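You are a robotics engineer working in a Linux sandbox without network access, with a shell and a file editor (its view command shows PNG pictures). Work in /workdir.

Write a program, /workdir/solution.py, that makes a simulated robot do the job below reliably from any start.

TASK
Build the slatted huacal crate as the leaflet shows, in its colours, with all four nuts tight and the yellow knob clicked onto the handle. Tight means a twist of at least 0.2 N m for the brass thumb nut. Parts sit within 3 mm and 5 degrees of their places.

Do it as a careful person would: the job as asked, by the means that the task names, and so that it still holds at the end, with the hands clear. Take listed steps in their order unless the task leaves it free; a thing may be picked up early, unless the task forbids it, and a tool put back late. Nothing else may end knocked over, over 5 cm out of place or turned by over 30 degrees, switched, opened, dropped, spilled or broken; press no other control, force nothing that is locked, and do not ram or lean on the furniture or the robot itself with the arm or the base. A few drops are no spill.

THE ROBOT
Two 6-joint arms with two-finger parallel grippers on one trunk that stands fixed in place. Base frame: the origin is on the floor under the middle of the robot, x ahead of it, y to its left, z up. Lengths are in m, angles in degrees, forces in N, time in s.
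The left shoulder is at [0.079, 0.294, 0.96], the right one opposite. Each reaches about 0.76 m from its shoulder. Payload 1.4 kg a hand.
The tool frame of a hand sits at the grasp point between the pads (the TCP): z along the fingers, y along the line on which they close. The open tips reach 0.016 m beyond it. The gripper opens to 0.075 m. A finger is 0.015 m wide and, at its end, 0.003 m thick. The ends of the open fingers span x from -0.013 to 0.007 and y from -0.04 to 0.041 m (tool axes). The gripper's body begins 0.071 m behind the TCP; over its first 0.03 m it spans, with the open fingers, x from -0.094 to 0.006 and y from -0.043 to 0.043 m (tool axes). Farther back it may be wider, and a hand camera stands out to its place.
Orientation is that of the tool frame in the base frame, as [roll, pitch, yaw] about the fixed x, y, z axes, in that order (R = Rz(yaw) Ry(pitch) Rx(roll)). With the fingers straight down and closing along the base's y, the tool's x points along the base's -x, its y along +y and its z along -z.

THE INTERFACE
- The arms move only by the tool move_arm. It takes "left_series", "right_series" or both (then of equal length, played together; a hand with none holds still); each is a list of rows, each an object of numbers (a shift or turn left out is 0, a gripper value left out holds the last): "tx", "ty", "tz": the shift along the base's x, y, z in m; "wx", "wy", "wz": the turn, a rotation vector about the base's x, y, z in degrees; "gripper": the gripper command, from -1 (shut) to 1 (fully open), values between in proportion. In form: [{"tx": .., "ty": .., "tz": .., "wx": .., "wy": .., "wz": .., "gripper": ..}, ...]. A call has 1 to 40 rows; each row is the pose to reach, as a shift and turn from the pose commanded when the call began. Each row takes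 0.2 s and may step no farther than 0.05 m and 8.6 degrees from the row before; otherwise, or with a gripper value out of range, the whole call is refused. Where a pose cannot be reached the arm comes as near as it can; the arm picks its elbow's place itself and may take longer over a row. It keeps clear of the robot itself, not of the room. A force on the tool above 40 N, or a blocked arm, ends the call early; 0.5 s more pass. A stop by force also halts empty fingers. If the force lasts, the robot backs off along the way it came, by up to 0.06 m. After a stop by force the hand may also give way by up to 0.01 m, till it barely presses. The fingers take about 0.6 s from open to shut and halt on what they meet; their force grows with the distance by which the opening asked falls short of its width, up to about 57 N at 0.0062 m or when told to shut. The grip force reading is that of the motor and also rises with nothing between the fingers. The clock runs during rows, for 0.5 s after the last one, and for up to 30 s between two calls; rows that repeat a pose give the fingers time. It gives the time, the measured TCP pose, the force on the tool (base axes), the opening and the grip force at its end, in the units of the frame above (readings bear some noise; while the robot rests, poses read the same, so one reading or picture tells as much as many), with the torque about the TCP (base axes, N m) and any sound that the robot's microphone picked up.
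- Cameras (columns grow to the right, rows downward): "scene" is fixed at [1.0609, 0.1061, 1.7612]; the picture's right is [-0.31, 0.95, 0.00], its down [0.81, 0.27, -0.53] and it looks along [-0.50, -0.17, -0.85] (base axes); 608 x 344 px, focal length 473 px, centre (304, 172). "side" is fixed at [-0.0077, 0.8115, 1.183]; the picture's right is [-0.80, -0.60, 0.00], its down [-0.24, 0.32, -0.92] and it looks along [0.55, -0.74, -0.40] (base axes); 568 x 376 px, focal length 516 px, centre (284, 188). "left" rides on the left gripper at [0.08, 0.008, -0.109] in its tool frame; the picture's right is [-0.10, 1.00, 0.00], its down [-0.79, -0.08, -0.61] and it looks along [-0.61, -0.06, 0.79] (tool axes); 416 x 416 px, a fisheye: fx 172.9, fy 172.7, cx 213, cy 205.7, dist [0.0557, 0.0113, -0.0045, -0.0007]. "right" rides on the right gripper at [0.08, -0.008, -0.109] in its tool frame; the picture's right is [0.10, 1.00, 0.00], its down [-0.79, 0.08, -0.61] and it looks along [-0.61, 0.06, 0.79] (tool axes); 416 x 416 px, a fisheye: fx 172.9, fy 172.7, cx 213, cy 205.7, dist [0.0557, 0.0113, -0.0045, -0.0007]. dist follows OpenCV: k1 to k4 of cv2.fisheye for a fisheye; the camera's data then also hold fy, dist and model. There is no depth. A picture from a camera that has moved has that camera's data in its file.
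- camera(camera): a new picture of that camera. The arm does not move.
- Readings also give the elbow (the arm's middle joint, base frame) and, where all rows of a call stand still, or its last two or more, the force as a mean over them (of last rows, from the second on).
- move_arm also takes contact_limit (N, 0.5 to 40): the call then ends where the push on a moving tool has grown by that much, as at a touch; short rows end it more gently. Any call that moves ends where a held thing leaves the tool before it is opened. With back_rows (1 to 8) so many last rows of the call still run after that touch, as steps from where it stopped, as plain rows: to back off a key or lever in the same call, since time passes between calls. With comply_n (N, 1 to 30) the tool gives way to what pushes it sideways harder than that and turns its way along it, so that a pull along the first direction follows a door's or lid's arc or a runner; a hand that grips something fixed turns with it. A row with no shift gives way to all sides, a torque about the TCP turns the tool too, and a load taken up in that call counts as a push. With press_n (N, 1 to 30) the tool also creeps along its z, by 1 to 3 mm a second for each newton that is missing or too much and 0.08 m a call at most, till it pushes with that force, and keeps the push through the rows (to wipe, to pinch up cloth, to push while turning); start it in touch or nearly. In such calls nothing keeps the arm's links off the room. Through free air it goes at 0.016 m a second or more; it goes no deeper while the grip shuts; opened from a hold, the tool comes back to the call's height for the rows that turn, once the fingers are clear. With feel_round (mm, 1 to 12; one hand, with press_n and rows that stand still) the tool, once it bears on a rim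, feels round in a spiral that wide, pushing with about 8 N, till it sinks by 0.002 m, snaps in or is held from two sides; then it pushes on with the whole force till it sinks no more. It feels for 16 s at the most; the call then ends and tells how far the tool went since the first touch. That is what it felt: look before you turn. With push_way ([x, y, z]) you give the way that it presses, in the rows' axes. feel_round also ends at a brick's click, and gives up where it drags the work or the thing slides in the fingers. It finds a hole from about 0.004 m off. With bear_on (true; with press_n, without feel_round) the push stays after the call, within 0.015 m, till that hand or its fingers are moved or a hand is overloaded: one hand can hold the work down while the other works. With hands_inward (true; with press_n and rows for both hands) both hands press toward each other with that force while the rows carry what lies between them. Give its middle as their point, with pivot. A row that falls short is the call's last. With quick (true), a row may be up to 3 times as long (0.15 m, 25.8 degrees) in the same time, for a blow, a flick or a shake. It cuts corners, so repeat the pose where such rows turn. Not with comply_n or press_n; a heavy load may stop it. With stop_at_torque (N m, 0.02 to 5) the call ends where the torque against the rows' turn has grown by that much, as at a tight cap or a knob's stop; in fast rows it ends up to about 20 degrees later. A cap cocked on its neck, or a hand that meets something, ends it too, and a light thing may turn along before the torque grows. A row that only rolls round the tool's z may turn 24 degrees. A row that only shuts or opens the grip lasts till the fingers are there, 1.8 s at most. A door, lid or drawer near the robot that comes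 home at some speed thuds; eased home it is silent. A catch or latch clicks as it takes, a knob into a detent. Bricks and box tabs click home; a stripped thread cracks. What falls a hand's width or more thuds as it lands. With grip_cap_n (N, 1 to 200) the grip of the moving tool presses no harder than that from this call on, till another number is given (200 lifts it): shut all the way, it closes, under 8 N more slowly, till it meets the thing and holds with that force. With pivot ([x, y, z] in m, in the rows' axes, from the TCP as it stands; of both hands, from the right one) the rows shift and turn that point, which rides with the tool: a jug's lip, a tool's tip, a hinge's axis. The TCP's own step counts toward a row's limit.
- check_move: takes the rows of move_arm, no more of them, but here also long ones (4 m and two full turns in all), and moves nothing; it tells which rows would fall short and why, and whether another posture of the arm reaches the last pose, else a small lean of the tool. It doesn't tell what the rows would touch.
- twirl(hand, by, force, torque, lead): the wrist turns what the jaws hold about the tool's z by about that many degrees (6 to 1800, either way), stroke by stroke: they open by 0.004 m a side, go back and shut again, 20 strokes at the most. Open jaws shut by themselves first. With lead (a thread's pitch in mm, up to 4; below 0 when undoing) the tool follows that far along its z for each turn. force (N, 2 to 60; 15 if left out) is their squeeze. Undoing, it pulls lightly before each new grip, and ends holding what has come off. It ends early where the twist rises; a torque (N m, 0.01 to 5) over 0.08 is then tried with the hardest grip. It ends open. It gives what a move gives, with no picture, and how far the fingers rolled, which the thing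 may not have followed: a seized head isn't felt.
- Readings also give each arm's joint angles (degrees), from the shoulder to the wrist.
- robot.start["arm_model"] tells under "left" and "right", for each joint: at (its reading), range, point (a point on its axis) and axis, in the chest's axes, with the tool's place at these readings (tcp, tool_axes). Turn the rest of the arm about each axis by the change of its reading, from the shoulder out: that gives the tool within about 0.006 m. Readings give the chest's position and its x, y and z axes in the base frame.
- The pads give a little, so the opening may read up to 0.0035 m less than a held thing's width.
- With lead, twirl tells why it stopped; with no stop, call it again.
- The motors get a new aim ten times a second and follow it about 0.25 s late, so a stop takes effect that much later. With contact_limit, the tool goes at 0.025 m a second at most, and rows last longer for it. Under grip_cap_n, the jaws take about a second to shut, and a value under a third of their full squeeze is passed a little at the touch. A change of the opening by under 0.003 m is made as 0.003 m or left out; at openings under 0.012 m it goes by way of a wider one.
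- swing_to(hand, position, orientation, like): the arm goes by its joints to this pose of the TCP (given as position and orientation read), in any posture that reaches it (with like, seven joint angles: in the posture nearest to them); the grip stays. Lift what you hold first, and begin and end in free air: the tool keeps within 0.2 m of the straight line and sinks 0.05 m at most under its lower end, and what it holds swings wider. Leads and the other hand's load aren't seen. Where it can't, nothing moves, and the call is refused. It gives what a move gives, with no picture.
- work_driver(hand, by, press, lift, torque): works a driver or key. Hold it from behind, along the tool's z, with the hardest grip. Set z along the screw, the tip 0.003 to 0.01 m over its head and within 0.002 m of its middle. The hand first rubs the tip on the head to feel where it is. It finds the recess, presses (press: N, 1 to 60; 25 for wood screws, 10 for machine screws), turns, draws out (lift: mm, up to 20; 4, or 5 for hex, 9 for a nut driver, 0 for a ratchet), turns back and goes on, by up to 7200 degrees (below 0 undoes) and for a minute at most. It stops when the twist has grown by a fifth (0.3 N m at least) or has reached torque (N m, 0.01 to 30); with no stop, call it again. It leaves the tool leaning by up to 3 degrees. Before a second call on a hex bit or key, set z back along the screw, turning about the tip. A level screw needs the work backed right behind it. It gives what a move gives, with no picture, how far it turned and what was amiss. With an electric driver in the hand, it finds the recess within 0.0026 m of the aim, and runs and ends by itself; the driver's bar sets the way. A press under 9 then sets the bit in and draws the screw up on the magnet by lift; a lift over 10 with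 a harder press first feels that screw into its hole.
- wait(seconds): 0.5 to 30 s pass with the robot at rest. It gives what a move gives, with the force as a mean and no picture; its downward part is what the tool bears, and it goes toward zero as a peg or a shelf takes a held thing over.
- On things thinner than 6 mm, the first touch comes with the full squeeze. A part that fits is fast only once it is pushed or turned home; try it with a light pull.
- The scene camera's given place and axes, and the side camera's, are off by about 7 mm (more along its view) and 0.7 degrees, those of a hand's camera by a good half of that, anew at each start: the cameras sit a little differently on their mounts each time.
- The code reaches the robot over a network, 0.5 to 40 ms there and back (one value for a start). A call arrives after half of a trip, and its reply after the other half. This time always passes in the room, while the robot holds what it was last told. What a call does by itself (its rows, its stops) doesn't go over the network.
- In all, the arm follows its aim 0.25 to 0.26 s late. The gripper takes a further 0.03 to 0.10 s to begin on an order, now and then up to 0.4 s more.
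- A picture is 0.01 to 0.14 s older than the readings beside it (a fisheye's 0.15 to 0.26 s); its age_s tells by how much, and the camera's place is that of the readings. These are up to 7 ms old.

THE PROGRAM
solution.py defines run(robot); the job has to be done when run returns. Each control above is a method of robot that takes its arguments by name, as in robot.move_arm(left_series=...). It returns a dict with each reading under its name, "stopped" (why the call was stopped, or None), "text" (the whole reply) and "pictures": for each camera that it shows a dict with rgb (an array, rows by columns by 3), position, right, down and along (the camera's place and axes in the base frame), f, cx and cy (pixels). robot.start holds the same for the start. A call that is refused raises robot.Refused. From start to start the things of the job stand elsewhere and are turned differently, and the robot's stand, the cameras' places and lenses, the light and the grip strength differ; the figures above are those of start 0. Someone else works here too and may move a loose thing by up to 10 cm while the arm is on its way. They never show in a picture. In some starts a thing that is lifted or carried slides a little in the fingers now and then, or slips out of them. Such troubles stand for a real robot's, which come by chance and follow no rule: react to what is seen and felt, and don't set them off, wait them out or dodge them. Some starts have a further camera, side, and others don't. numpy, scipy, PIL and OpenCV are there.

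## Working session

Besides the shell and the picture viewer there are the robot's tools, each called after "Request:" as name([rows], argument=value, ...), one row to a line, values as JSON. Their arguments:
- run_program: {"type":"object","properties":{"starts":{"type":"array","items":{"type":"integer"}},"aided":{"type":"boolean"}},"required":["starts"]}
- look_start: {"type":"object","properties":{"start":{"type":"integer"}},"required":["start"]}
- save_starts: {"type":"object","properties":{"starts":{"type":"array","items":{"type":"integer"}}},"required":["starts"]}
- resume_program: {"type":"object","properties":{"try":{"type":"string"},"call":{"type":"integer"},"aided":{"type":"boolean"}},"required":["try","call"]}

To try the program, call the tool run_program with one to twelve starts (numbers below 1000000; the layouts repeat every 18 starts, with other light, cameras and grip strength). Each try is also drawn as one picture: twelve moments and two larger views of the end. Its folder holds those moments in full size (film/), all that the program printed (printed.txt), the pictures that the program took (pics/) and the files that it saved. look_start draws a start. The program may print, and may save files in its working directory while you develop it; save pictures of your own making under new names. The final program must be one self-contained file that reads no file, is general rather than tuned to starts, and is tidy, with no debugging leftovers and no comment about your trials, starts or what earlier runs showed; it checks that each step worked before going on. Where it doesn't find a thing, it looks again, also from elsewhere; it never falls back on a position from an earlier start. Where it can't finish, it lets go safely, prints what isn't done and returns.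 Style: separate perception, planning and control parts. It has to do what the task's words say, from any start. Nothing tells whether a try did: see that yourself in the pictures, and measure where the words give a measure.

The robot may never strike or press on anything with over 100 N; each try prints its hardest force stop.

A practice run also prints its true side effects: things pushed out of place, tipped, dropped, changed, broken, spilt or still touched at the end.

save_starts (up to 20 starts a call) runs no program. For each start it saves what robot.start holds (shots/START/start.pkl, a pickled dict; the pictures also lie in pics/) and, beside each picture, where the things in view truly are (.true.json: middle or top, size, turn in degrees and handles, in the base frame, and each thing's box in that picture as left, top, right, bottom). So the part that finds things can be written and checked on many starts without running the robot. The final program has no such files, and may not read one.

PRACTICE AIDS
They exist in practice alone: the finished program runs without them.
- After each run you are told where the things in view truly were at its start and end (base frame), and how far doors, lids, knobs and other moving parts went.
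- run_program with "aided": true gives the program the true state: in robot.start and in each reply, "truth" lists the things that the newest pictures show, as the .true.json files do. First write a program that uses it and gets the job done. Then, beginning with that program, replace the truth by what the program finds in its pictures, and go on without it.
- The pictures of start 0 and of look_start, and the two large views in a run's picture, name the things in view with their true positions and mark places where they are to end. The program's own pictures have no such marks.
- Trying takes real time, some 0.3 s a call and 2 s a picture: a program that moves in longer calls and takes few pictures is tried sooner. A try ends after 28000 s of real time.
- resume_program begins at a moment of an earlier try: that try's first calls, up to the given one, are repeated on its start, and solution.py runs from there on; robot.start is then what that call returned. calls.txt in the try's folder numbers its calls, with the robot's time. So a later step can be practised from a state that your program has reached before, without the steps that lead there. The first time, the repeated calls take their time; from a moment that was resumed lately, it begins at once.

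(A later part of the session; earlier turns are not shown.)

View /workdir/tmp/a.png

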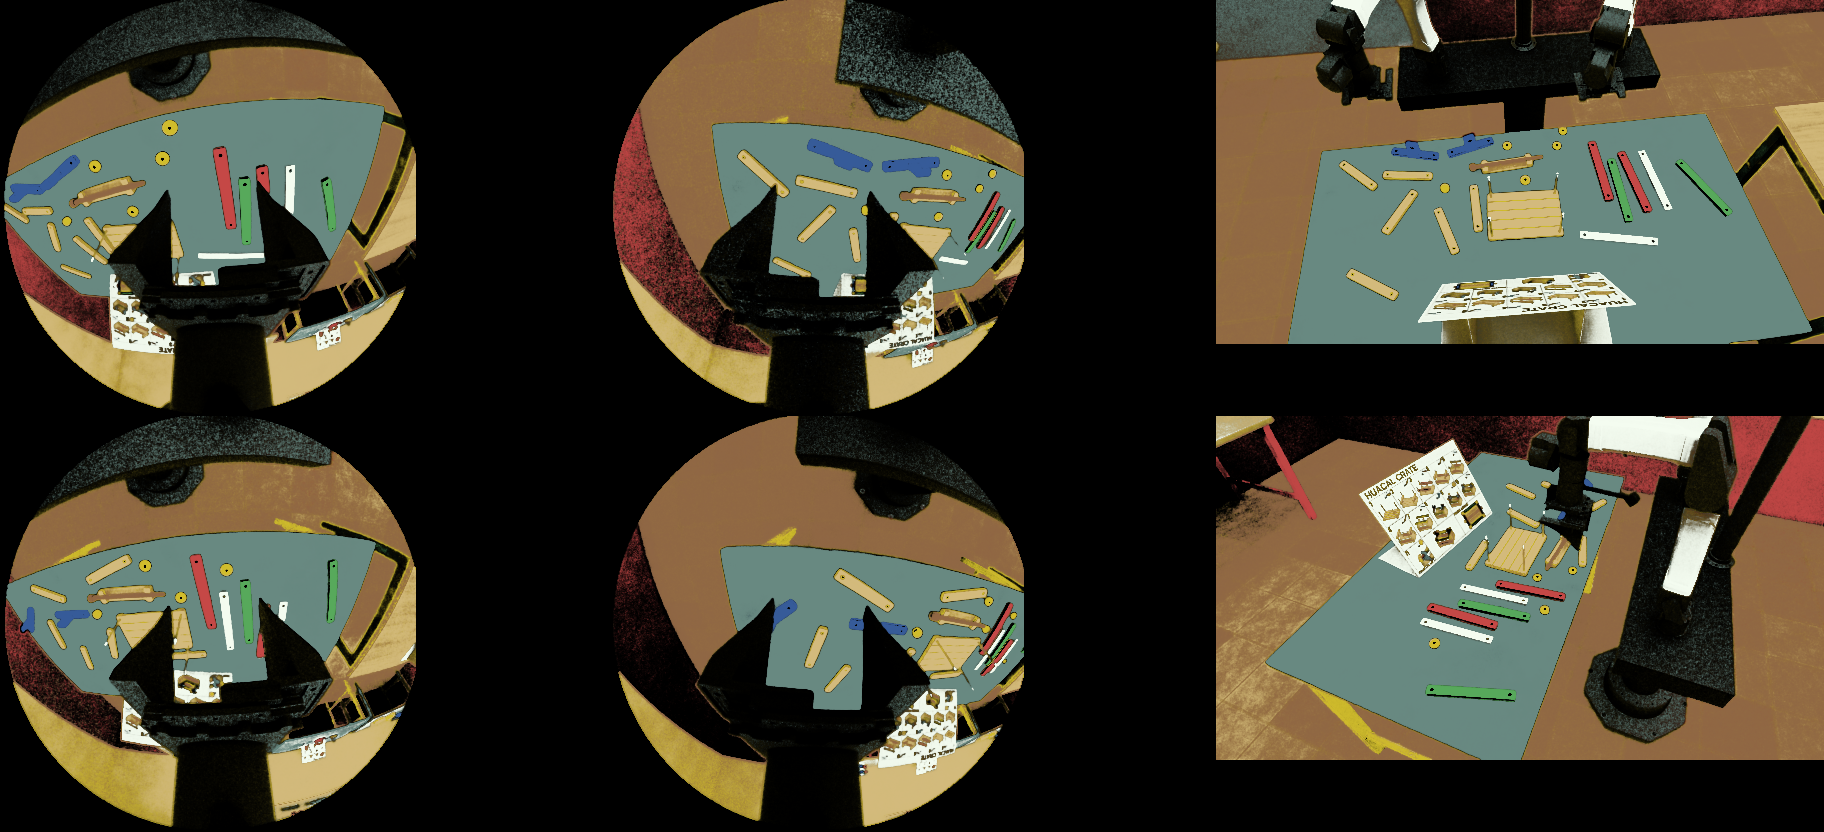

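```bash
cd /workdir && ls -R | head -100 && wc -l src/* exp/* tmp/*.py
```

```text
.:
__pycache__
exp
mk.sh
pics
runs
shots
solution.py
src
start0
tmp
tools_view.py

./__pycache__:
solution.cpython-313.pyc

./exp:
base.py
e1.py
e2.py
simple.py

./pics:

./runs:
002_start4
003_start0
004_start1
004_start10
004_start3
004_start5
005_start10
005_start19
005_start3

./runs/002_start4:
pics

./runs/002_start4/pics:
000_left.json
000_left.png
000_right.json
000_right.png
000_scene.json
000_scene.png
000_side.json
000_side.png

./runs/003_start0:
calls.txt
film
film.png
pics
printed.txt
solution.py

./runs/003_start0/film:
00_0s.png
01_0s.png
02_0s.png
03_6s.png
04_6s.png
05_6s.png
06_6s.png
07_6s.png
08_6s.png
09_6s.png
10_6s.png
11_6s.png

./runs/003_start0/pics:
000_left.json
000_left.png
000_right.json
000_right.png
000_scene.json
000_scene.png
000_side.json
000_side.png
004_left.json
004_left.png

./runs/004_start1:
calls.txt
film
film.png
log.pkl
pics
printed.txt
solution.py

./runs/004_start1/film:
00_0s.png
01_7s.png
02_7s.png
03_13s.png
04_13s.png
05_19s.png
06_19s.png
   81 src/a_geometry.py
   71 src/b_kinematics.py
  137 src/c_parts.py
  281 src/d_vision.py
   91 src/e_detect.py
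   19 exp/base.py
   17 exp/e1.py
   32 exp/e2.py
   40 exp/simple.py
   44 tmp/dev.py
   26 tmp/k.py
   23 tmp/k2.py
   17 tmp/mont.py
   10 tmp/rect.py
   32 tmp/t1.py
   24 tmp/t2.py
   18 tmp/t3.py
   13 tmp/tab.py
  976 total
```

```bash
cd /workdir && cat src/a_geometry.py src/b_kinematics.py src/c_parts.py
```

```text
import math

import cv2
import numpy as np
from scipy.optimize import least_squares
from scipy.spatial.transform import Rotation

# --------------------------------------------------------------------------------------
# Geometry
# --------------------------------------------------------------------------------------

UP = np.array([0.0, 0.0, 1.0])


def unit(v):
    v = np.asarray(v, float)
    return v / (np.linalg.norm(v, axis=-1, keepdims=True) + 1e-12)


def rot(vector):
    """Rotation matrix of a rotation vector (radians)."""
    return cv2.Rodrigues(np.asarray(vector, float).reshape(3, 1))[0]


def rotvec(matrix):
    return Rotation.from_matrix(matrix[:3, :3]).as_rotvec()


def rot_x(a):
    return rot([a, 0.0, 0.0])


def rot_y(a):
    return rot([0.0, a, 0.0])


def rot_z(a):
    return rot([0.0, 0.0, a])


def pose(position=(0.0, 0.0, 0.0), rotation=None):
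    T = np.eye(4)
    T[:3, 3] = position
    if rotation is not None:
        T[:3, :3] = rotation
    return T


def inv(T):
    return pose(-T[:3, :3].T @ T[:3, 3], T[:3, :3].T)


def apply(T, points):
    return np.asarray(points, float) @ T[:3, :3].T + T[:3, 3]


def shifted(T, shift):
    return pose(T[:3, 3] + shift, T[:3, :3])


def difference(A, B):
    """Shift and rotation vector, in the parent's axes, that take pose A to pose B."""
    return np.r_[B[:3, 3] - A[:3, 3], rotvec(B[:3, :3] @ A[:3, :3].T)]


def displaced(T, step):
    return pose(T[:3, 3] + step[:3], rot(step[3:]) @ T[:3, :3])


def yaw_of(T):
    return math.atan2(T[1, 0], T[0, 0])


def wrap(angle, period=2 * math.pi):
    return (angle + period / 2) % period - period / 2


def hand_rotation(heading, lean=0.0, bank=0.0):
    """Fingers down, camera behind; they lean forward along the heading and bank to its left."""
    return rot_z(heading) @ rot_x(bank) @ rot_y(-lean) @ np.diag([-1.0, 1.0, -1.0])


# --------------------------------------------------------------------------------------
# Kinematics
# --------------------------------------------------------------------------------------

class Chain:
    """Closed-form kinematics of one arm. Angles: swing, shoulder, elbow, wrist, side, roll."""

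    OFFSET, UPPER, FORE_X, FORE_Z, WRIST, TOOL_X, TOOL_Z = 0.02, 0.264, 0.245, 0.06, 0.074, 0.044, 0.1663
    LOW = np.radians([-140.0, -88.0, 16.0, -88.0, -88.0, -118.0])
    HIGH = np.radians([140.0, 118.0, 175.0, 88.0, 88.0, 118.0])

    def __init__(self, base, mirror):
        self.base = np.asarray(base, float)
        self.mirror = mirror

    def from_reading(self, angles):
        a = np.radians(angles)
        m = self.mirror
        return np.array([m * a[0], a[1], a[3], a[4], m * (a[5] - math.pi / 2), m * a[6]])

    def frames(self, q):
        """Points on the six axes, the axes, and the tool's pose."""
        R = rot_z(q[0])
        points, axes = [self.base], [UP]
        p = self.base + R[:, 0] * self.OFFSET
        for angle, link in ((q[1], (0, 0, self.UPPER)), (q[2] - math.pi / 2, (self.FORE_X, 0, self.FORE_Z)),
                            (q[3] - math.pi / 2, (0, 0, -self.WRIST))):
            points.append(p)
            axes.append(R[:, 1])
            R = R @ rot_y(angle)
            p = p + R @ link
        points += [p, p]
        axes.append(-R[:, 0])
        R = R @ rot_x(-q[4])
        axes.append(-R[:, 2])
        R = R @ rot_z(-q[5]) @ np.diag([-1.0, 1.0, -1.0])
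        return np.array(points), np.array(axes), pose(p + R @ (self.TOOL_X, 0, self.TOOL_Z), R)

    def forward(self, q):
        return self.frames(q)[2]

    def jacobian(self, q):
        points, axes, T = self.frames(q)
        return np.vstack([np.cross(axes, T[:3, 3] - points).T, axes.T])

    def inverse(self, T):
        """Joint angles for poses (..., 4, 4), elbow up; NaN where the arm is too short."""
        x, z = T[..., :3, 0], T[..., :3, 2]
        w = T[..., :3, 3] - self.TOOL_X * x - self.TOOL_Z * z - self.base
        swing = np.arctan2(w[..., 1], w[..., 0])
        c, s = np.cos(swing), np.sin(swing)
        z_out, z_side, z_up = z[..., 0] * c + z[..., 1] * s, z[..., 1] * c - z[..., 0] * s, z[..., 2]
        pitch = np.arctan2(-z_out, -z_up)
        side = -np.arcsin(np.clip(z_side, -1, 1))
        hinge = np.stack([np.cos(pitch) * c, np.cos(pitch) * s, -np.sin(pitch)], -1)
        roll = np.arctan2((hinge * T[..., :3, 1]).sum(-1), -(hinge * x).sum(-1))
        out = np.hypot(w[..., 0], w[..., 1]) - self.OFFSET + self.WRIST * np.sin(pitch)
        up = w[..., 2] + self.WRIST * np.cos(pitch)
        fore = math.hypot(self.FORE_X, self.FORE_Z)
        with np.errstate(invalid='ignore'):
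            bend = np.arccos((out ** 2 + up ** 2 - self.UPPER ** 2 - fore ** 2) / (2 * self.UPPER * fore))
        shoulder = np.arctan2(out, up) - np.arctan2(fore * np.sin(bend), self.UPPER + fore * np.cos(bend))
        elbow = bend + math.atan2(self.FORE_Z, self.FORE_X)
        return np.stack([swing, shoulder, elbow, wrap(pitch + math.pi - shoulder - elbow), side, roll], -1)

    def margin(self, T):
        """Least distance (radians) of a joint from its end; negative where out of reach."""
        q = self.inverse(T)
        return np.nan_to_num(np.minimum(q - self.LOW, self.HIGH - q).min(-1), nan=-1.0)


# --------------------------------------------------------------------------------------
# The parts of the kit
# --------------------------------------------------------------------------------------

COLOUR = {'table': (105, 138, 130), 'wood': (213, 188, 129), 'red': (198, 73, 71), 'white': (246, 254, 242),
          'green': (88, 170, 92), 'blue': (55, 92, 154), 'steel': (120, 125, 115), 'thread': (190, 195, 195),
          'brass': (195, 165, 55), 'yellow': (210, 190, 45), 'rod': (144, 103, 69)}

TABLE_Z = 0.74
SLAT_W, SLAT_H = 0.022, 0.014
POST_X, POST_Y, POST_R, POST_TOP, THREAD = 0.095, 0.062, 0.004, 0.127, 0.013
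HOLE_R, SLAT_END = 0.0048, 0.013
DECK_TOP, DECK_H, DECK_RIM, PLANK_GAP = 0.016, 0.008, 0.011, 0.002
LUG_W, LUG_T, LUG_TOP, EYE_Z, EYE_R = 0.036, 0.014, 0.066, 0.048, 0.007
NUT_R, NUT_H, NUT_BORE = 0.014, 0.010, 0.004
KNOB_R, KNOB_H, KNOB_CAP_R, KNOB_CAP_H = 0.011, 0.016, 0.008, 0.003
ROD_R, ROD_L, HEAD_R, HEAD_L, ROD_Z = 0.006, 0.234, 0.012, 0.014, 0.018
REST_L, REST_W, REST_H, REST_BLOCK, REST_TOP = 0.15, 0.04, 0.004, 0.014, 0.02

EDGE, HOLE, GROOVE = 0, 1, 2


class Shape:
    """Solids that hide things, and the points on their edges that a camera can follow."""

    def __init__(self):
        self.boxes, self.cylinders, self.holes, self._edges = [], [], [], []

    def line(self, a, b, faces, kind=EDGE, spacing=0.005):
        a, b = np.asarray(a, float), np.asarray(b, float)
        n = max(1, round(float(np.linalg.norm(b - a)) / spacing))
        for t in (np.arange(n) + 0.5) / n:
            self._edges.append([*(a + t * (b - a)), *unit(b - a), *faces[0], *faces[1], kind])

    def circle(self, centre, axis, radius, kind, count):
        axis = np.asarray(axis, float)
        u = np.roll(np.abs(axis), 1)
        v = np.cross(axis, u)
        for a in (np.arange(count) + 0.5) * 2 * math.pi / count:
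            out = u * math.cos(a) + v * math.sin(a)
            self._edges.append([*(centre + radius * out), *np.cross(out, axis), *axis,
                                *(axis if kind == HOLE else out), kind])

    def box(self, centre, size, colour, edges=True):
        centre, half, e = np.asarray(centre, float), np.asarray(size) / 2, np.eye(3)
        self.boxes.append((centre, half, COLOUR[colour]))
        for i, j, k in ((0, 1, 2), (1, 2, 0), (2, 0, 1)) if edges else ():
            for sj, sk in ((1, 1), (1, -1), (-1, 1), (-1, -1)):
                middle = centre + sj * half[j] * e[j] + sk * half[k] * e[k]
                self.line(middle - half[i] * e[i], middle + half[i] * e[i], (sj * e[j], sk * e[k]))

    def cylinder(self, centre, axis, radius, length, colour, rims=(1, -1), spacing=0.005):
        centre, axis = np.asarray(centre, float), np.asarray(axis, float)
        self.cylinders.append((centre, axis, radius, length / 2, COLOUR[colour], max(2, round(length / spacing))))
        for end in rims:
            self.circle(centre + end * axis * length / 2, end * axis, radius, EDGE, 12 if radius < 0.007 else 24)

    def hole(self, centre, axis, radius):
        self.holes.append((np.asarray(centre, float), np.asarray(axis, float), radius))
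        self.circle(np.asarray(centre, float), axis, radius, HOLE, 16)

    def done(self):
        self.edges = np.array(self._edges)
        self.radius = np.linalg.norm(self.edges[:, :3], axis=1).max()
        return self


def slat_shape(half_span, colour, lug=False):
    s = Shape()
    s.box((0, 0, SLAT_H / 2), (2 * (half_span + SLAT_END), SLAT_W, SLAT_H), colour)
    for end in (1, -1):
        s.hole((end * half_span, 0, SLAT_H), UP, HOLE_R)
    if lug:
        s.box((0, 0, (SLAT_H + LUG_TOP) / 2), (LUG_W, LUG_T, LUG_TOP - SLAT_H), colour)
        for face in (1, -1):
            s.hole((0, face * LUG_T / 2, EYE_Z), (0, face, 0), EYE_R)
    return s.done()


def floor_shape():
    s = Shape()
    length, width = 2 * (POST_X + DECK_RIM), 2 * (POST_Y + DECK_RIM)
    s.box((0, 0, DECK_TOP - DECK_H / 2), (length, width, DECK_H), 'wood')
    for k in (-1.5, -0.5, 0.5, 1.5):
        y = k * (width + PLANK_GAP) / 5
        s.line((-length / 2, y, DECK_TOP), (length / 2, y, DECK_TOP), (UP, UP), GROOVE, 0.008)
    shaft = POST_TOP - THREAD - DECK_TOP
    for x in (POST_X, -POST_X):
        for y in (POST_Y, -POST_Y):
            s.cylinder((x, y, DECK_TOP + shaft / 2), UP, POST_R, shaft, 'steel', ())
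            s.cylinder((x, y, POST_TOP - THREAD / 2), UP, POST_R, THREAD, 'thread', (1,), 0.0025)
    return s.done()


def nut_shape():
    s = Shape()
    s.cylinder((0, 0, NUT_H / 2), UP, NUT_R, NUT_H, 'brass')
    s.hole((0, 0, NUT_H), UP, NUT_BORE)
    return s.done()


def knob_shape():
    s = Shape()
    s.cylinder((0, 0, KNOB_H / 2), UP, KNOB_R, KNOB_H, 'yellow')
    s.cylinder((0, 0, KNOB_H + KNOB_CAP_H / 2), UP, KNOB_CAP_R, KNOB_CAP_H, 'yellow', ())
    return s.done()


def rod_shape():
    """Along x, the tip ahead."""
    s = Shape()
    s.cylinder((HEAD_L / 2, 0, ROD_Z), (1, 0, 0), ROD_R, ROD_L - HEAD_L, 'rod', (1,))
    s.cylinder(((HEAD_L - ROD_L) / 2, 0, ROD_Z), (1, 0, 0), HEAD_R, HEAD_L, 'rod', spacing=0.003)
    return s.done()


def rest_shape():
    s = Shape()
    s.box((0, 0, REST_H / 2), (REST_L, REST_W, REST_H), 'wood')
    cheek = REST_W / 2 - ROD_R - 0.001
    for x in (1, -1):
        for y in (1, -1):
            s.box((x * (REST_L - REST_BLOCK) / 2, y * (REST_W - cheek) / 2, (REST_H + REST_TOP) / 2),
                  (REST_BLOCK, cheek, REST_TOP - REST_H), 'wood')
    return s.done()


def kit_shapes():
    shapes = {colour: slat_shape(POST_X, colour) for colour in ('red', 'white', 'green')}
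    shapes.update(short=slat_shape(POST_Y, 'wood'), blue=slat_shape(POST_Y, 'blue', True), floor=floor_shape(),
                  nut=nut_shape(), knob=knob_shape(), rod=rod_shape(), rest=rest_shape())
    return shapes


SHAPES = kit_shapes()
```

```bash
cd /workdir && cat src/d_vision.py src/e_detect.py
```

```text
# --------------------------------------------------------------------------------------
# Perception: cameras and fitting shapes to pictures
# --------------------------------------------------------------------------------------

LUMA = np.array([0.299, 0.587, 0.114], np.float32)


class View:
    """One picture, its lens, and the camera's pose as given and as found."""

    def __init__(self, picture):
        self.rgb = np.asarray(picture['rgb'], np.float32)
        self.focal = np.array([picture['f'], picture.get('fy', picture['f'])])
        self.centre = np.array([picture['cx'], picture['cy']]) - 0.5
        self.dist = np.asarray(picture['dist']) if picture.get('model') == 'fisheye' else None
        u, _, vt = np.linalg.svd(np.column_stack([picture['right'], picture['down'], picture['along']]))
        self.given = pose(picture['position'], u @ vt)
        self.pose = self.given.copy()
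        h, w = self.rgb.shape[:2]
        self.usable = np.zeros((h, w), np.uint8)
        self.usable[3:-3, 3:-3] = 1
        if self.dist is not None:
            v, u = np.mgrid[:h, :w]
            self.usable[np.hypot(u - self.centre[0], v - self.centre[1]) > 0.485 * w] = 0
        self._balance()

    def _balance(self):
        """Take out brightness and colour cast: the table top gets its nominal colour."""
        x, y = np.mgrid[0.25:0.8:0.01, -0.65:0.65:0.01].reshape(2, -1)
        uv = self.pixels(np.column_stack([x, y, np.full(len(x), TABLE_Z)]))
        colours = self.sample(uv)[self.sees(uv)]
        r, g, b = colours.T
        colours = colours[(g > 1.1 * r) & (b > 0.78 * g) & (b < 1.08 * g) & (g > 45)]
        if len(colours) > 30:
            self.rgb = self.rgb * (COLOUR['table'] / np.median(colours, 0)).astype(np.float32)

    def _bend(self, theta):
        return theta * np.polyval(np.r_[self.dist[::-1], 1.0], theta * theta)

    def project(self, p):
        """Pixels of points given in the camera's frame."""
        if self.dist is None:
            return self.centre + self.focal * p[..., :2] / np.maximum(p[..., 2:], 1e-3)
        r = np.hypot(p[..., :1], p[..., 1:2]) + 1e-12
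        return self.centre + self.focal * p[..., :2] * (self._bend(np.minimum(np.arctan2(r, p[..., 2:]), 1.5)) / r)

    def pixels(self, points):
        return self.project(apply(inv(self.pose), points))

    def slopes(self, p):
        """Pixels, and how they move with the points (camera's frame)."""
        uv = self.project(p)
        return uv, np.stack([(self.project(p + 1e-5 * e) - uv) / 1e-5 for e in np.eye(3)], -1)

    def rays(self, uv):
        """Directions in the base frame."""
        xy = (np.asarray(uv, float) - self.centre) / self.focal
        if self.dist is None:
            d = unit(np.concatenate([xy, np.ones_like(xy[..., :1])], -1))
        else:
            r = np.linalg.norm(xy, axis=-1, keepdims=True) + 1e-12
            grid = np.linspace(0, 1.5, 600)
            theta = np.interp(r, self._bend(grid), grid)
            d = np.concatenate([xy / r * np.sin(theta), np.cos(theta)], -1)
        return d @ self.pose[:3, :3].T

    def on_plane(self, uv, z):
        d = self.rays(uv)
        return self.pose[:3, 3] + d * ((z - self.pose[2, 3]) / np.minimum(d[..., 2:], -1e-3))

    def sees(self, uv):
        h, w = self.usable.shape
        ij = np.rint(uv).astype(int)
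        return self.usable[np.clip(ij[..., 1], 0, h - 1), np.clip(ij[..., 0], 0, w - 1)] > 0

    def sample(self, uv, image=None):
        image = self.rgb if image is None else image
        grid = np.asarray(uv, np.float32).reshape(uv.shape[0], -1, 2)
        values = cv2.remap(image, grid, None, cv2.INTER_LINEAR, borderMode=cv2.BORDER_REPLICATE)
        return values.reshape(uv.shape[:-1] + image.shape[2:])


class Body:
    """A part and where it is believed to be. Its freedoms are given in its own axes."""

    def __init__(self, kind, T):
        self.kind, self.shape, self.pose = kind, SHAPES[kind], T
        self.doubt = np.array([0.01, 0.01, 0.0, 0.0, 0.0, 0.1])

    @property
    def position(self):
        return self.pose[:3, 3]


def cast(origin, rays, bodies):
    """What each ray meets first: distance, a number for the face, the colour expected, the body."""
    n = len(rays)
    depth = (TABLE_Z - origin[2]) / np.minimum(rays[:, 2], -1e-3)
    face, owner = np.zeros(n, int), np.full(n, -1)
    colour = np.tile(np.array(COLOUR['table'], float), (n, 1))
    number = 0
    for index, body in enumerate(bodies):
        R, towards = body.pose[:3, :3], body.position - origin
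        near = np.flatnonzero(towards @ towards - np.maximum(rays @ towards, 0) ** 2 < (body.shape.radius + 0.003) ** 2)
        if not len(near):
            continue
        o, d = -towards @ R, rays[near] @ R
        d[d == 0] = 1e-9

        def enter(hit, t, normal, side, paint):
            hit = hit & (t > 0) & (t < depth[near])
            i = near[hit]
            depth[i], face[i], owner[i] = t[hit], number + side[hit], index
            colour[i] = np.outer(0.55 + 0.45 * np.maximum(normal[hit] @ R[2], 0), paint)

        for centre, half, paint in body.shape.boxes:
            middle, spread = (centre - o) / d, half / np.abs(d)
            side = (middle - spread).argmax(1)
            t = (middle - spread).max(1)
            number += 4
            enter(t < (middle + spread).min(1), t, -np.eye(3)[side] * np.sign(d), side, paint)
        for centre, axis, radius, half, paint, _ in body.shape.cylinders:
            oa, da = (o - centre) @ axis, d @ axis
            op, dp = o - centre - oa * axis, d - np.outer(da, axis)
            a, b = 1 - da * da + 1e-12, dp @ op
            square = b * b - a * (op @ op - radius ** 2)
            root = np.sqrt(np.maximum(square, 0))
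            wall, cap = (-b - root) / a, -oa / da - half / np.abs(da)
            t, side = np.maximum(wall, cap), (cap > wall).astype(int)
            normal = np.where(side[:, None], -np.outer(np.sign(da), axis), (op + t[:, None] * dp) / radius)
            number += 4
            enter((square > 0) & (t < np.minimum((root - b) / a, -oa / da + half / np.abs(da))), t, normal, side, paint)
        for centre, axis, radius in body.shape.holes:
            offset = o + depth[near, None] * d - centre
            i = near[(owner[near] == index) & (np.abs(offset @ axis) < 1e-4) & ((offset ** 2).sum(1) < radius ** 2)]
            number += 1
            face[i] = -number
            colour[i] *= 0.25
    return depth, face, colour, owner


def edge_points(body, eye):
    """Points (body's frame), tangents and kinds of the edges that face a camera at eye."""
    eye = apply(inv(body.pose), eye)
    e = body.shape.edges
    sight = unit(eye - e[:, :3])
    facing = np.maximum((sight * e[:, 6:9]).sum(1), (sight * e[:, 9:12]).sum(1))
    e = e[facing > np.where(e[:, 12] == EDGE, 0.05, 0.25)]
    points, tangents, kinds = [e[:, :3]], [e[:, 3:6]], [e[:, 12]]
    for centre, axis, radius, half, _, count in body.shape.cylinders:
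        out = eye - centre - ((eye - centre) @ axis) * axis
        c = radius / np.linalg.norm(out)
        if c < 0.8:
            along = centre + np.outer((2 * np.arange(count) + 1 - count) * half / count, axis)
            for side in (1, -1):
                points.append(along + radius * (c * unit(out) + side * math.sqrt(1 - c * c) * np.cross(axis, unit(out))))
                tangents.append(np.tile(axis, (count, 1)))
                kinds.append(np.full(count, EDGE))
    return np.vstack(points), np.vstack(tangents), np.concatenate(kinds).astype(int)


class Edges:
    """The edge points of some bodies that one view should show, and where it does show them."""

    def __init__(self, view, bodies, others=()):
        self.view, self.bodies = view, bodies
        eye = view.pose[:3, 3]
        parts = [edge_points(b, eye) for b in bodies]
        self.owner = np.concatenate([np.full(len(p[0]), i) for i, p in enumerate(parts)])
        self.local, self.tangent, self.kind = (np.concatenate([p[k] for p in parts]) for k in range(3))
        self._keep(view.sees(view.pixels(self.points())))
        uv, normal = self._in_picture()
        probes = uv[:, None] + np.array([0, -0.7, 0.7, -2.8, 2.8])[:, None] * normal[:, None]
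        depth, face, colour, _ = cast(eye, view.rays(probes).reshape(-1, 3), list(bodies) + list(others))
        depth, face, colour = depth.reshape(-1, 5), face.reshape(-1, 5), colour.reshape(-1, 5, 3)
        self.before, self.after = colour[:, 1], colour[:, 2]
        crowded = (face[:, 1] != face[:, 3]) | (face[:, 2] != face[:, 4])
        self.weight = np.where(self.kind == HOLE, 1.5, np.where(crowded, 0.35, 1.0))
        distance = np.linalg.norm(self.points() - eye, axis=1)
        contrast = np.linalg.norm(self.after - self.before, axis=1)
        self._keep((depth[:, 0] > distance - 0.0015) & (depth[:, 1:3].min(1) > distance - 0.008)
                   & ((contrast > 25) | (self.kind == GROOVE)) & view.sees(probes[:, 3]) & view.sees(probes[:, 4]))

    def _keep(self, chosen):
        for name in ('owner', 'local', 'tangent', 'kind', 'before', 'after', 'weight'):
            if hasattr(self, name):
                setattr(self, name, getattr(self, name)[chosen])

    def _turned(self, vectors):
        return np.einsum('nij,nj->ni', np.array([b.pose[:3, :3] for b in self.bodies])[self.owner], vectors)

    def points(self):
        return self._turned(self.local) + np.array([b.position for b in self.bodies])[self.owner]

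    def _in_picture(self):
        points = self.points()
        uv = self.view.pixels(points)
        along = unit(self.view.pixels(points + 1e-4 * self._turned(self.tangent)) - uv)
        return uv, along[:, ::-1] * (-1, 1)

    def search(self, reach):
        """Look up to reach pixels to each side of every point for the expected change of colour."""
        uv, self.normal = self._in_picture()
        self.target, self.found = uv, np.zeros(len(uv), bool)
        if not len(uv):
            return
        offsets = np.arange(-math.ceil(reach) - 2.5, math.ceil(reach) + 2.6, 0.5)
        line = uv[:, None] + offsets[:, None] * self.normal[:, None]
        aside = 0.7 * (self.normal[:, ::-1] * (1, -1))[:, None]
        profile = sum(self.view.sample(line + k * aside) for k in (-1, 0, 1)) / 3
        change = self.after - self.before
        size = np.linalg.norm(change, axis=1, keepdims=True) + 1e-6
        step = profile[:, 5:-3] - profile[:, 3:-5] + 0.5 * (profile[:, 6:-2] - profile[:, 2:-6])
        response = (step * (change / size)[:, None]).sum(2) / (1.2 * size)
        luma = profile @ LUMA
        valley = (np.minimum(luma[:, :-8] + luma[:, 1:-7], luma[:, 8:] + luma[:, 7:-1]) / 2
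                  - (luma[:, 3:-5] + 2 * luma[:, 4:-4] + luma[:, 5:-3]) / 4)
        groove = self.kind == GROOVE
        response[groove] = valley[groove] / 60
        offsets = offsets[5:-5]
        middle = response[:, 1:-1]
        peak = (middle >= response[:, :-2]) & (middle > response[:, 2:]) & self.view.sees(line[:, 5:-5])
        score = np.where(peak & (middle > 0.2), np.minimum(middle, 1.0) * np.exp(-0.7 * (offsets / reach) ** 2), 0)
        best, rows = score.argmax(1), np.arange(len(uv))
        a, b, c = (response[rows, best + k] for k in range(3))
        shift = offsets[best] + 0.25 * (a - c) / np.minimum(a - 2 * b + c, -1e-6)
        self.found = score[rows, best] > 0
        self.target = uv + np.where(self.found, shift, 0)[:, None] * self.normal

    def equations(self):
        """Misfits in pixels, and their slopes by the camera's and the owner's own six freedoms."""
        view, T = self.view, self.view.pose
        p = apply(inv(T), self.points())
        uv, slopes = view.slopes(p)
        g = np.einsum('ni,nij->nj', self.normal, slopes)
        turns = np.array([b.pose[:3, :3] for b in self.bodies])[self.owner]
        h = np.einsum('nj,nji->ni', g @ T[:3, :3].T, turns)
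        misfit = ((uv - self.target) * self.normal).sum(1)
        return misfit, -np.hstack([g, np.cross(p, g)]), np.hstack([h, np.cross(self.local, h)])

    def agreement(self, tolerance=1.0):
        """For each body: how many of its points fit, and how many should be seen."""
        good = self.found & (np.abs(self.equations()[0]) < tolerance) if len(self.owner) else self.found
        return (np.bincount(self.owner, good, len(self.bodies)), np.bincount(self.owner, None, len(self.bodies)))


def own_step(A, B):
    """The step in A's own axes that takes it to B."""
    return difference(np.eye(4), inv(A) @ B)


def fit(view, bodies, camera_doubt, reaches=(5, 3, 2, 1.5), others=()):
    """Move the camera and the bodies, each within its doubt, till the edges meet the picture."""
    movers = [view] + list(bodies)
    priors = [m.pose.copy() for m in movers]
    doubts = np.concatenate([camera_doubt] + [b.doubt for b in bodies])
    free = np.flatnonzero(doubts > 0)
    edges = None
    for round_, reach in enumerate(reaches):
        if round_ in (0, len(reaches) - 2):
            edges = Edges(view, bodies, others)
        edges.search(reach)
        n = len(edges.owner)
        for scale in (0.6 * reach, 0.35 * reach, 0.3 * reach) if n else ():
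            misfit, by_camera, by_body = edges.equations()
            J = np.zeros((n, len(doubts)))
            J[:, :6] = by_camera
            J[np.arange(n)[:, None], 6 * edges.owner[:, None] + 6 + np.arange(6)] = by_body
            J = J[:, free]
            weight = edges.found * edges.weight / (1 + (misfit / scale) ** 2) ** 2 / 0.7 ** 2
            strayed = np.concatenate([own_step(p, m.pose) for p, m in zip(priors, movers)])[free]
            information = J.T @ (J * weight[:, None]) + np.diag(doubts[free] ** -2.0)
            step = np.zeros(len(doubts))
            step[free] = -np.linalg.solve(information, J.T @ (weight * misfit) + strayed / doubts[free] ** 2)
            for mover, s in zip(movers, step.reshape(-1, 6)):
                mover.pose = mover.pose @ pose(s[:3], rot(s[3:]))
            edges.spread = np.zeros(len(doubts))
            edges.spread[free] = np.sqrt(np.diag(np.linalg.inv(information)))
    return edges


# --------------------------------------------------------------------------------------
# Perception: finding parts by their colours
# --------------------------------------------------------------------------------------

# Mean and spread of log(R/G), log(B/G) and log(brightness) in a balanced picture.
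TINT = {'table': ((-0.25, -0.05, 4.75), (0.07, 0.05, 0.3)), 'wood': ((0.12, -0.37, 5.15), (0.06, 0.08, 0.17)),
        'red': ((0.9, -0.03, 4.72), (0.24, 0.1, 0.22)), 'white': ((-0.04, -0.04, 5.48), (0.06, 0.06, 0.16)),
        'green': ((-0.62, -0.56, 4.75), (0.13, 0.15, 0.22)), 'blue': ((-0.45, 0.46, 4.3), (0.12, 0.14, 0.45)),
        'rod': ((0.33, -0.38, 4.5), (0.09, 0.1, 0.28)), 'yellow': ((0.14, -0.95, 4.7), (0.1, 0.25, 0.45))}
TINTS = list(TINT)


def tint_shares(rgb):
    """How far each colour belongs to each tint (last axis), or to none of them."""
    c = np.log(np.maximum(rgb, 0) + 8)
    features = np.stack([c[..., 0] - c[..., 1], c[..., 2] - c[..., 1], np.log(rgb.mean(-1) + 1)], -1)
    like = np.stack([np.exp(-0.5 * (((features - np.float32(m)) / np.float32(s)) ** 2).sum(-1))
                     for m, s in TINT.values()], -1)
    return like / (like.sum(-1, keepdims=True) + 0.004)


def tint_image(view):
    if not hasattr(view, 'tints'):
        view.tints = tint_shares(view.rgb)
    return view.tints


def stencil(kind):
    """Points on a lying part that should show its tint, and points around it that should not."""
    def grid(xs, ys):
        return [(x, y) for x in xs for y in ys]

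    def ring(radius):
        return [(radius * math.cos(a), radius * math.sin(a)) for a in np.arange(10) * math.pi / 5]

    if kind == 'floor':
        x, y = POST_X + DECK_RIM, POST_Y + DECK_RIM
        inside = grid(np.linspace(0.008 - x, x - 0.008, 8), np.linspace(0.008 - y, y - 0.008, 5))
        outside = grid(np.linspace(-x, x, 8), (y + 0.01, -y - 0.01)) + grid((x + 0.01, -x - 0.01), np.linspace(-y, y, 6))
        return 'wood', DECK_TOP, inside, outside, math.pi
    if kind in ('nut', 'knob'):
        radius = NUT_R if kind == 'nut' else KNOB_R
        return 'yellow', NUT_H if kind == 'nut' else KNOB_H, ring(radius - 0.005), ring(radius + 0.009), 0.01
    if kind == 'rod':
        end = ROD_L / 2 - 0.007
        inside = grid(np.linspace(-end, end, 14), (0,)) + grid((-end,), (0.008, -0.008))
        outside = grid(np.linspace(0.03 - end, end - 0.04, 6), (0.015, -0.015)) + grid((end, end - 0.01), (0.01, -0.01))
        return 'rod', ROD_Z + 0.002, inside, outside + grid((end + 0.018, -end - 0.022), (0, 0)), 2 * math.pi
    half = POST_Y if kind in ('short', 'blue') else POST_X
    inside = grid(np.linspace(0.01 - half, half - 0.01, 10), (0.004, -0.004)) + grid((half + 0.007, -half - 0.007), (0.005, -0.005))
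    sides = (half, half - 0.015, 0.015 - half, -half) if kind == 'blue' else np.linspace(-half, half, 6)
    outside = grid(sides, (0.02, -0.02)) + grid((half + 0.023, -half - 0.023), (0.005, 0, -0.005))
    return 'wood' if kind == 'short' else kind, SLAT_H, inside, outside, math.pi


def sightings(view, kind, reach=0.55, least=0.55):
    """Rough poses, best first, at which the picture looks like a part of this kind on the table."""
    tint, height, inside, outside, period = stencil(kind)
    cell = 0.003
    xs, ys = np.arange(0.05, 0.98, cell), np.arange(-0.92, 0.92, cell)
    if view.dist is not None:
        xs, ys = (a[np.abs(a - c) < reach + 0.1] for a, c in zip((xs, ys), view.pose[:2, 3]))
    x, y = np.meshgrid(xs, ys, indexing='ij')
    uv = view.pixels(np.stack([x, y, np.full(x.shape, TABLE_Z + height)], -1))
    seen = view.sees(uv).astype(np.float32)
    share = view.sample(uv, np.ascontiguousarray(tint_image(view)[..., TINTS.index(tint)])) * seen
    centres = np.argwhere(cv2.blur(share, (5, 5)) > (0.3 if kind == 'rod' else 0.45))
    centres = centres[(centres % 2 == 0).all(1)] if kind == 'floor' else centres
    if not len(centres):
        return []
    yaws = np.arange(0, period, math.radians(4))
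    scores = []
    for yaw in yaws:
        means = []
        for points in (inside, outside):
            ij = centres[:, None] + np.rint(np.array(points) @ rot_z(yaw)[:2, :2].T / cell).astype(int)
            i, j = np.clip(ij[..., 0], 0, len(xs) - 1), np.clip(ij[..., 1], 0, len(ys) - 1)
            means.append((share[i, j].mean(1), seen[i, j].mean(1)))
        scores.append(means[0][0] - 1.3 * means[1][0] - 0.6 * (1 - means[1][1]))
    scores = np.array(scores)
    best, found = scores.max(0), []
    for k in np.argsort(-best):
        if best[k] < least or len(found) >= 12:
            break
        T = pose((xs[centres[k, 0]], ys[centres[k, 1]], TABLE_Z), rot_z(yaws[scores[:, k].argmax()]))
        room = (0.1, 0.1) if kind == 'floor' else (0.02, 0.02) if kind in ('nut', 'knob') else (0.1, 0.02)
        if not any((np.abs(apply(inv(other), T[:3, 3])[:2]) < room).all() for other in found):
            found.append(T)
    return found
```

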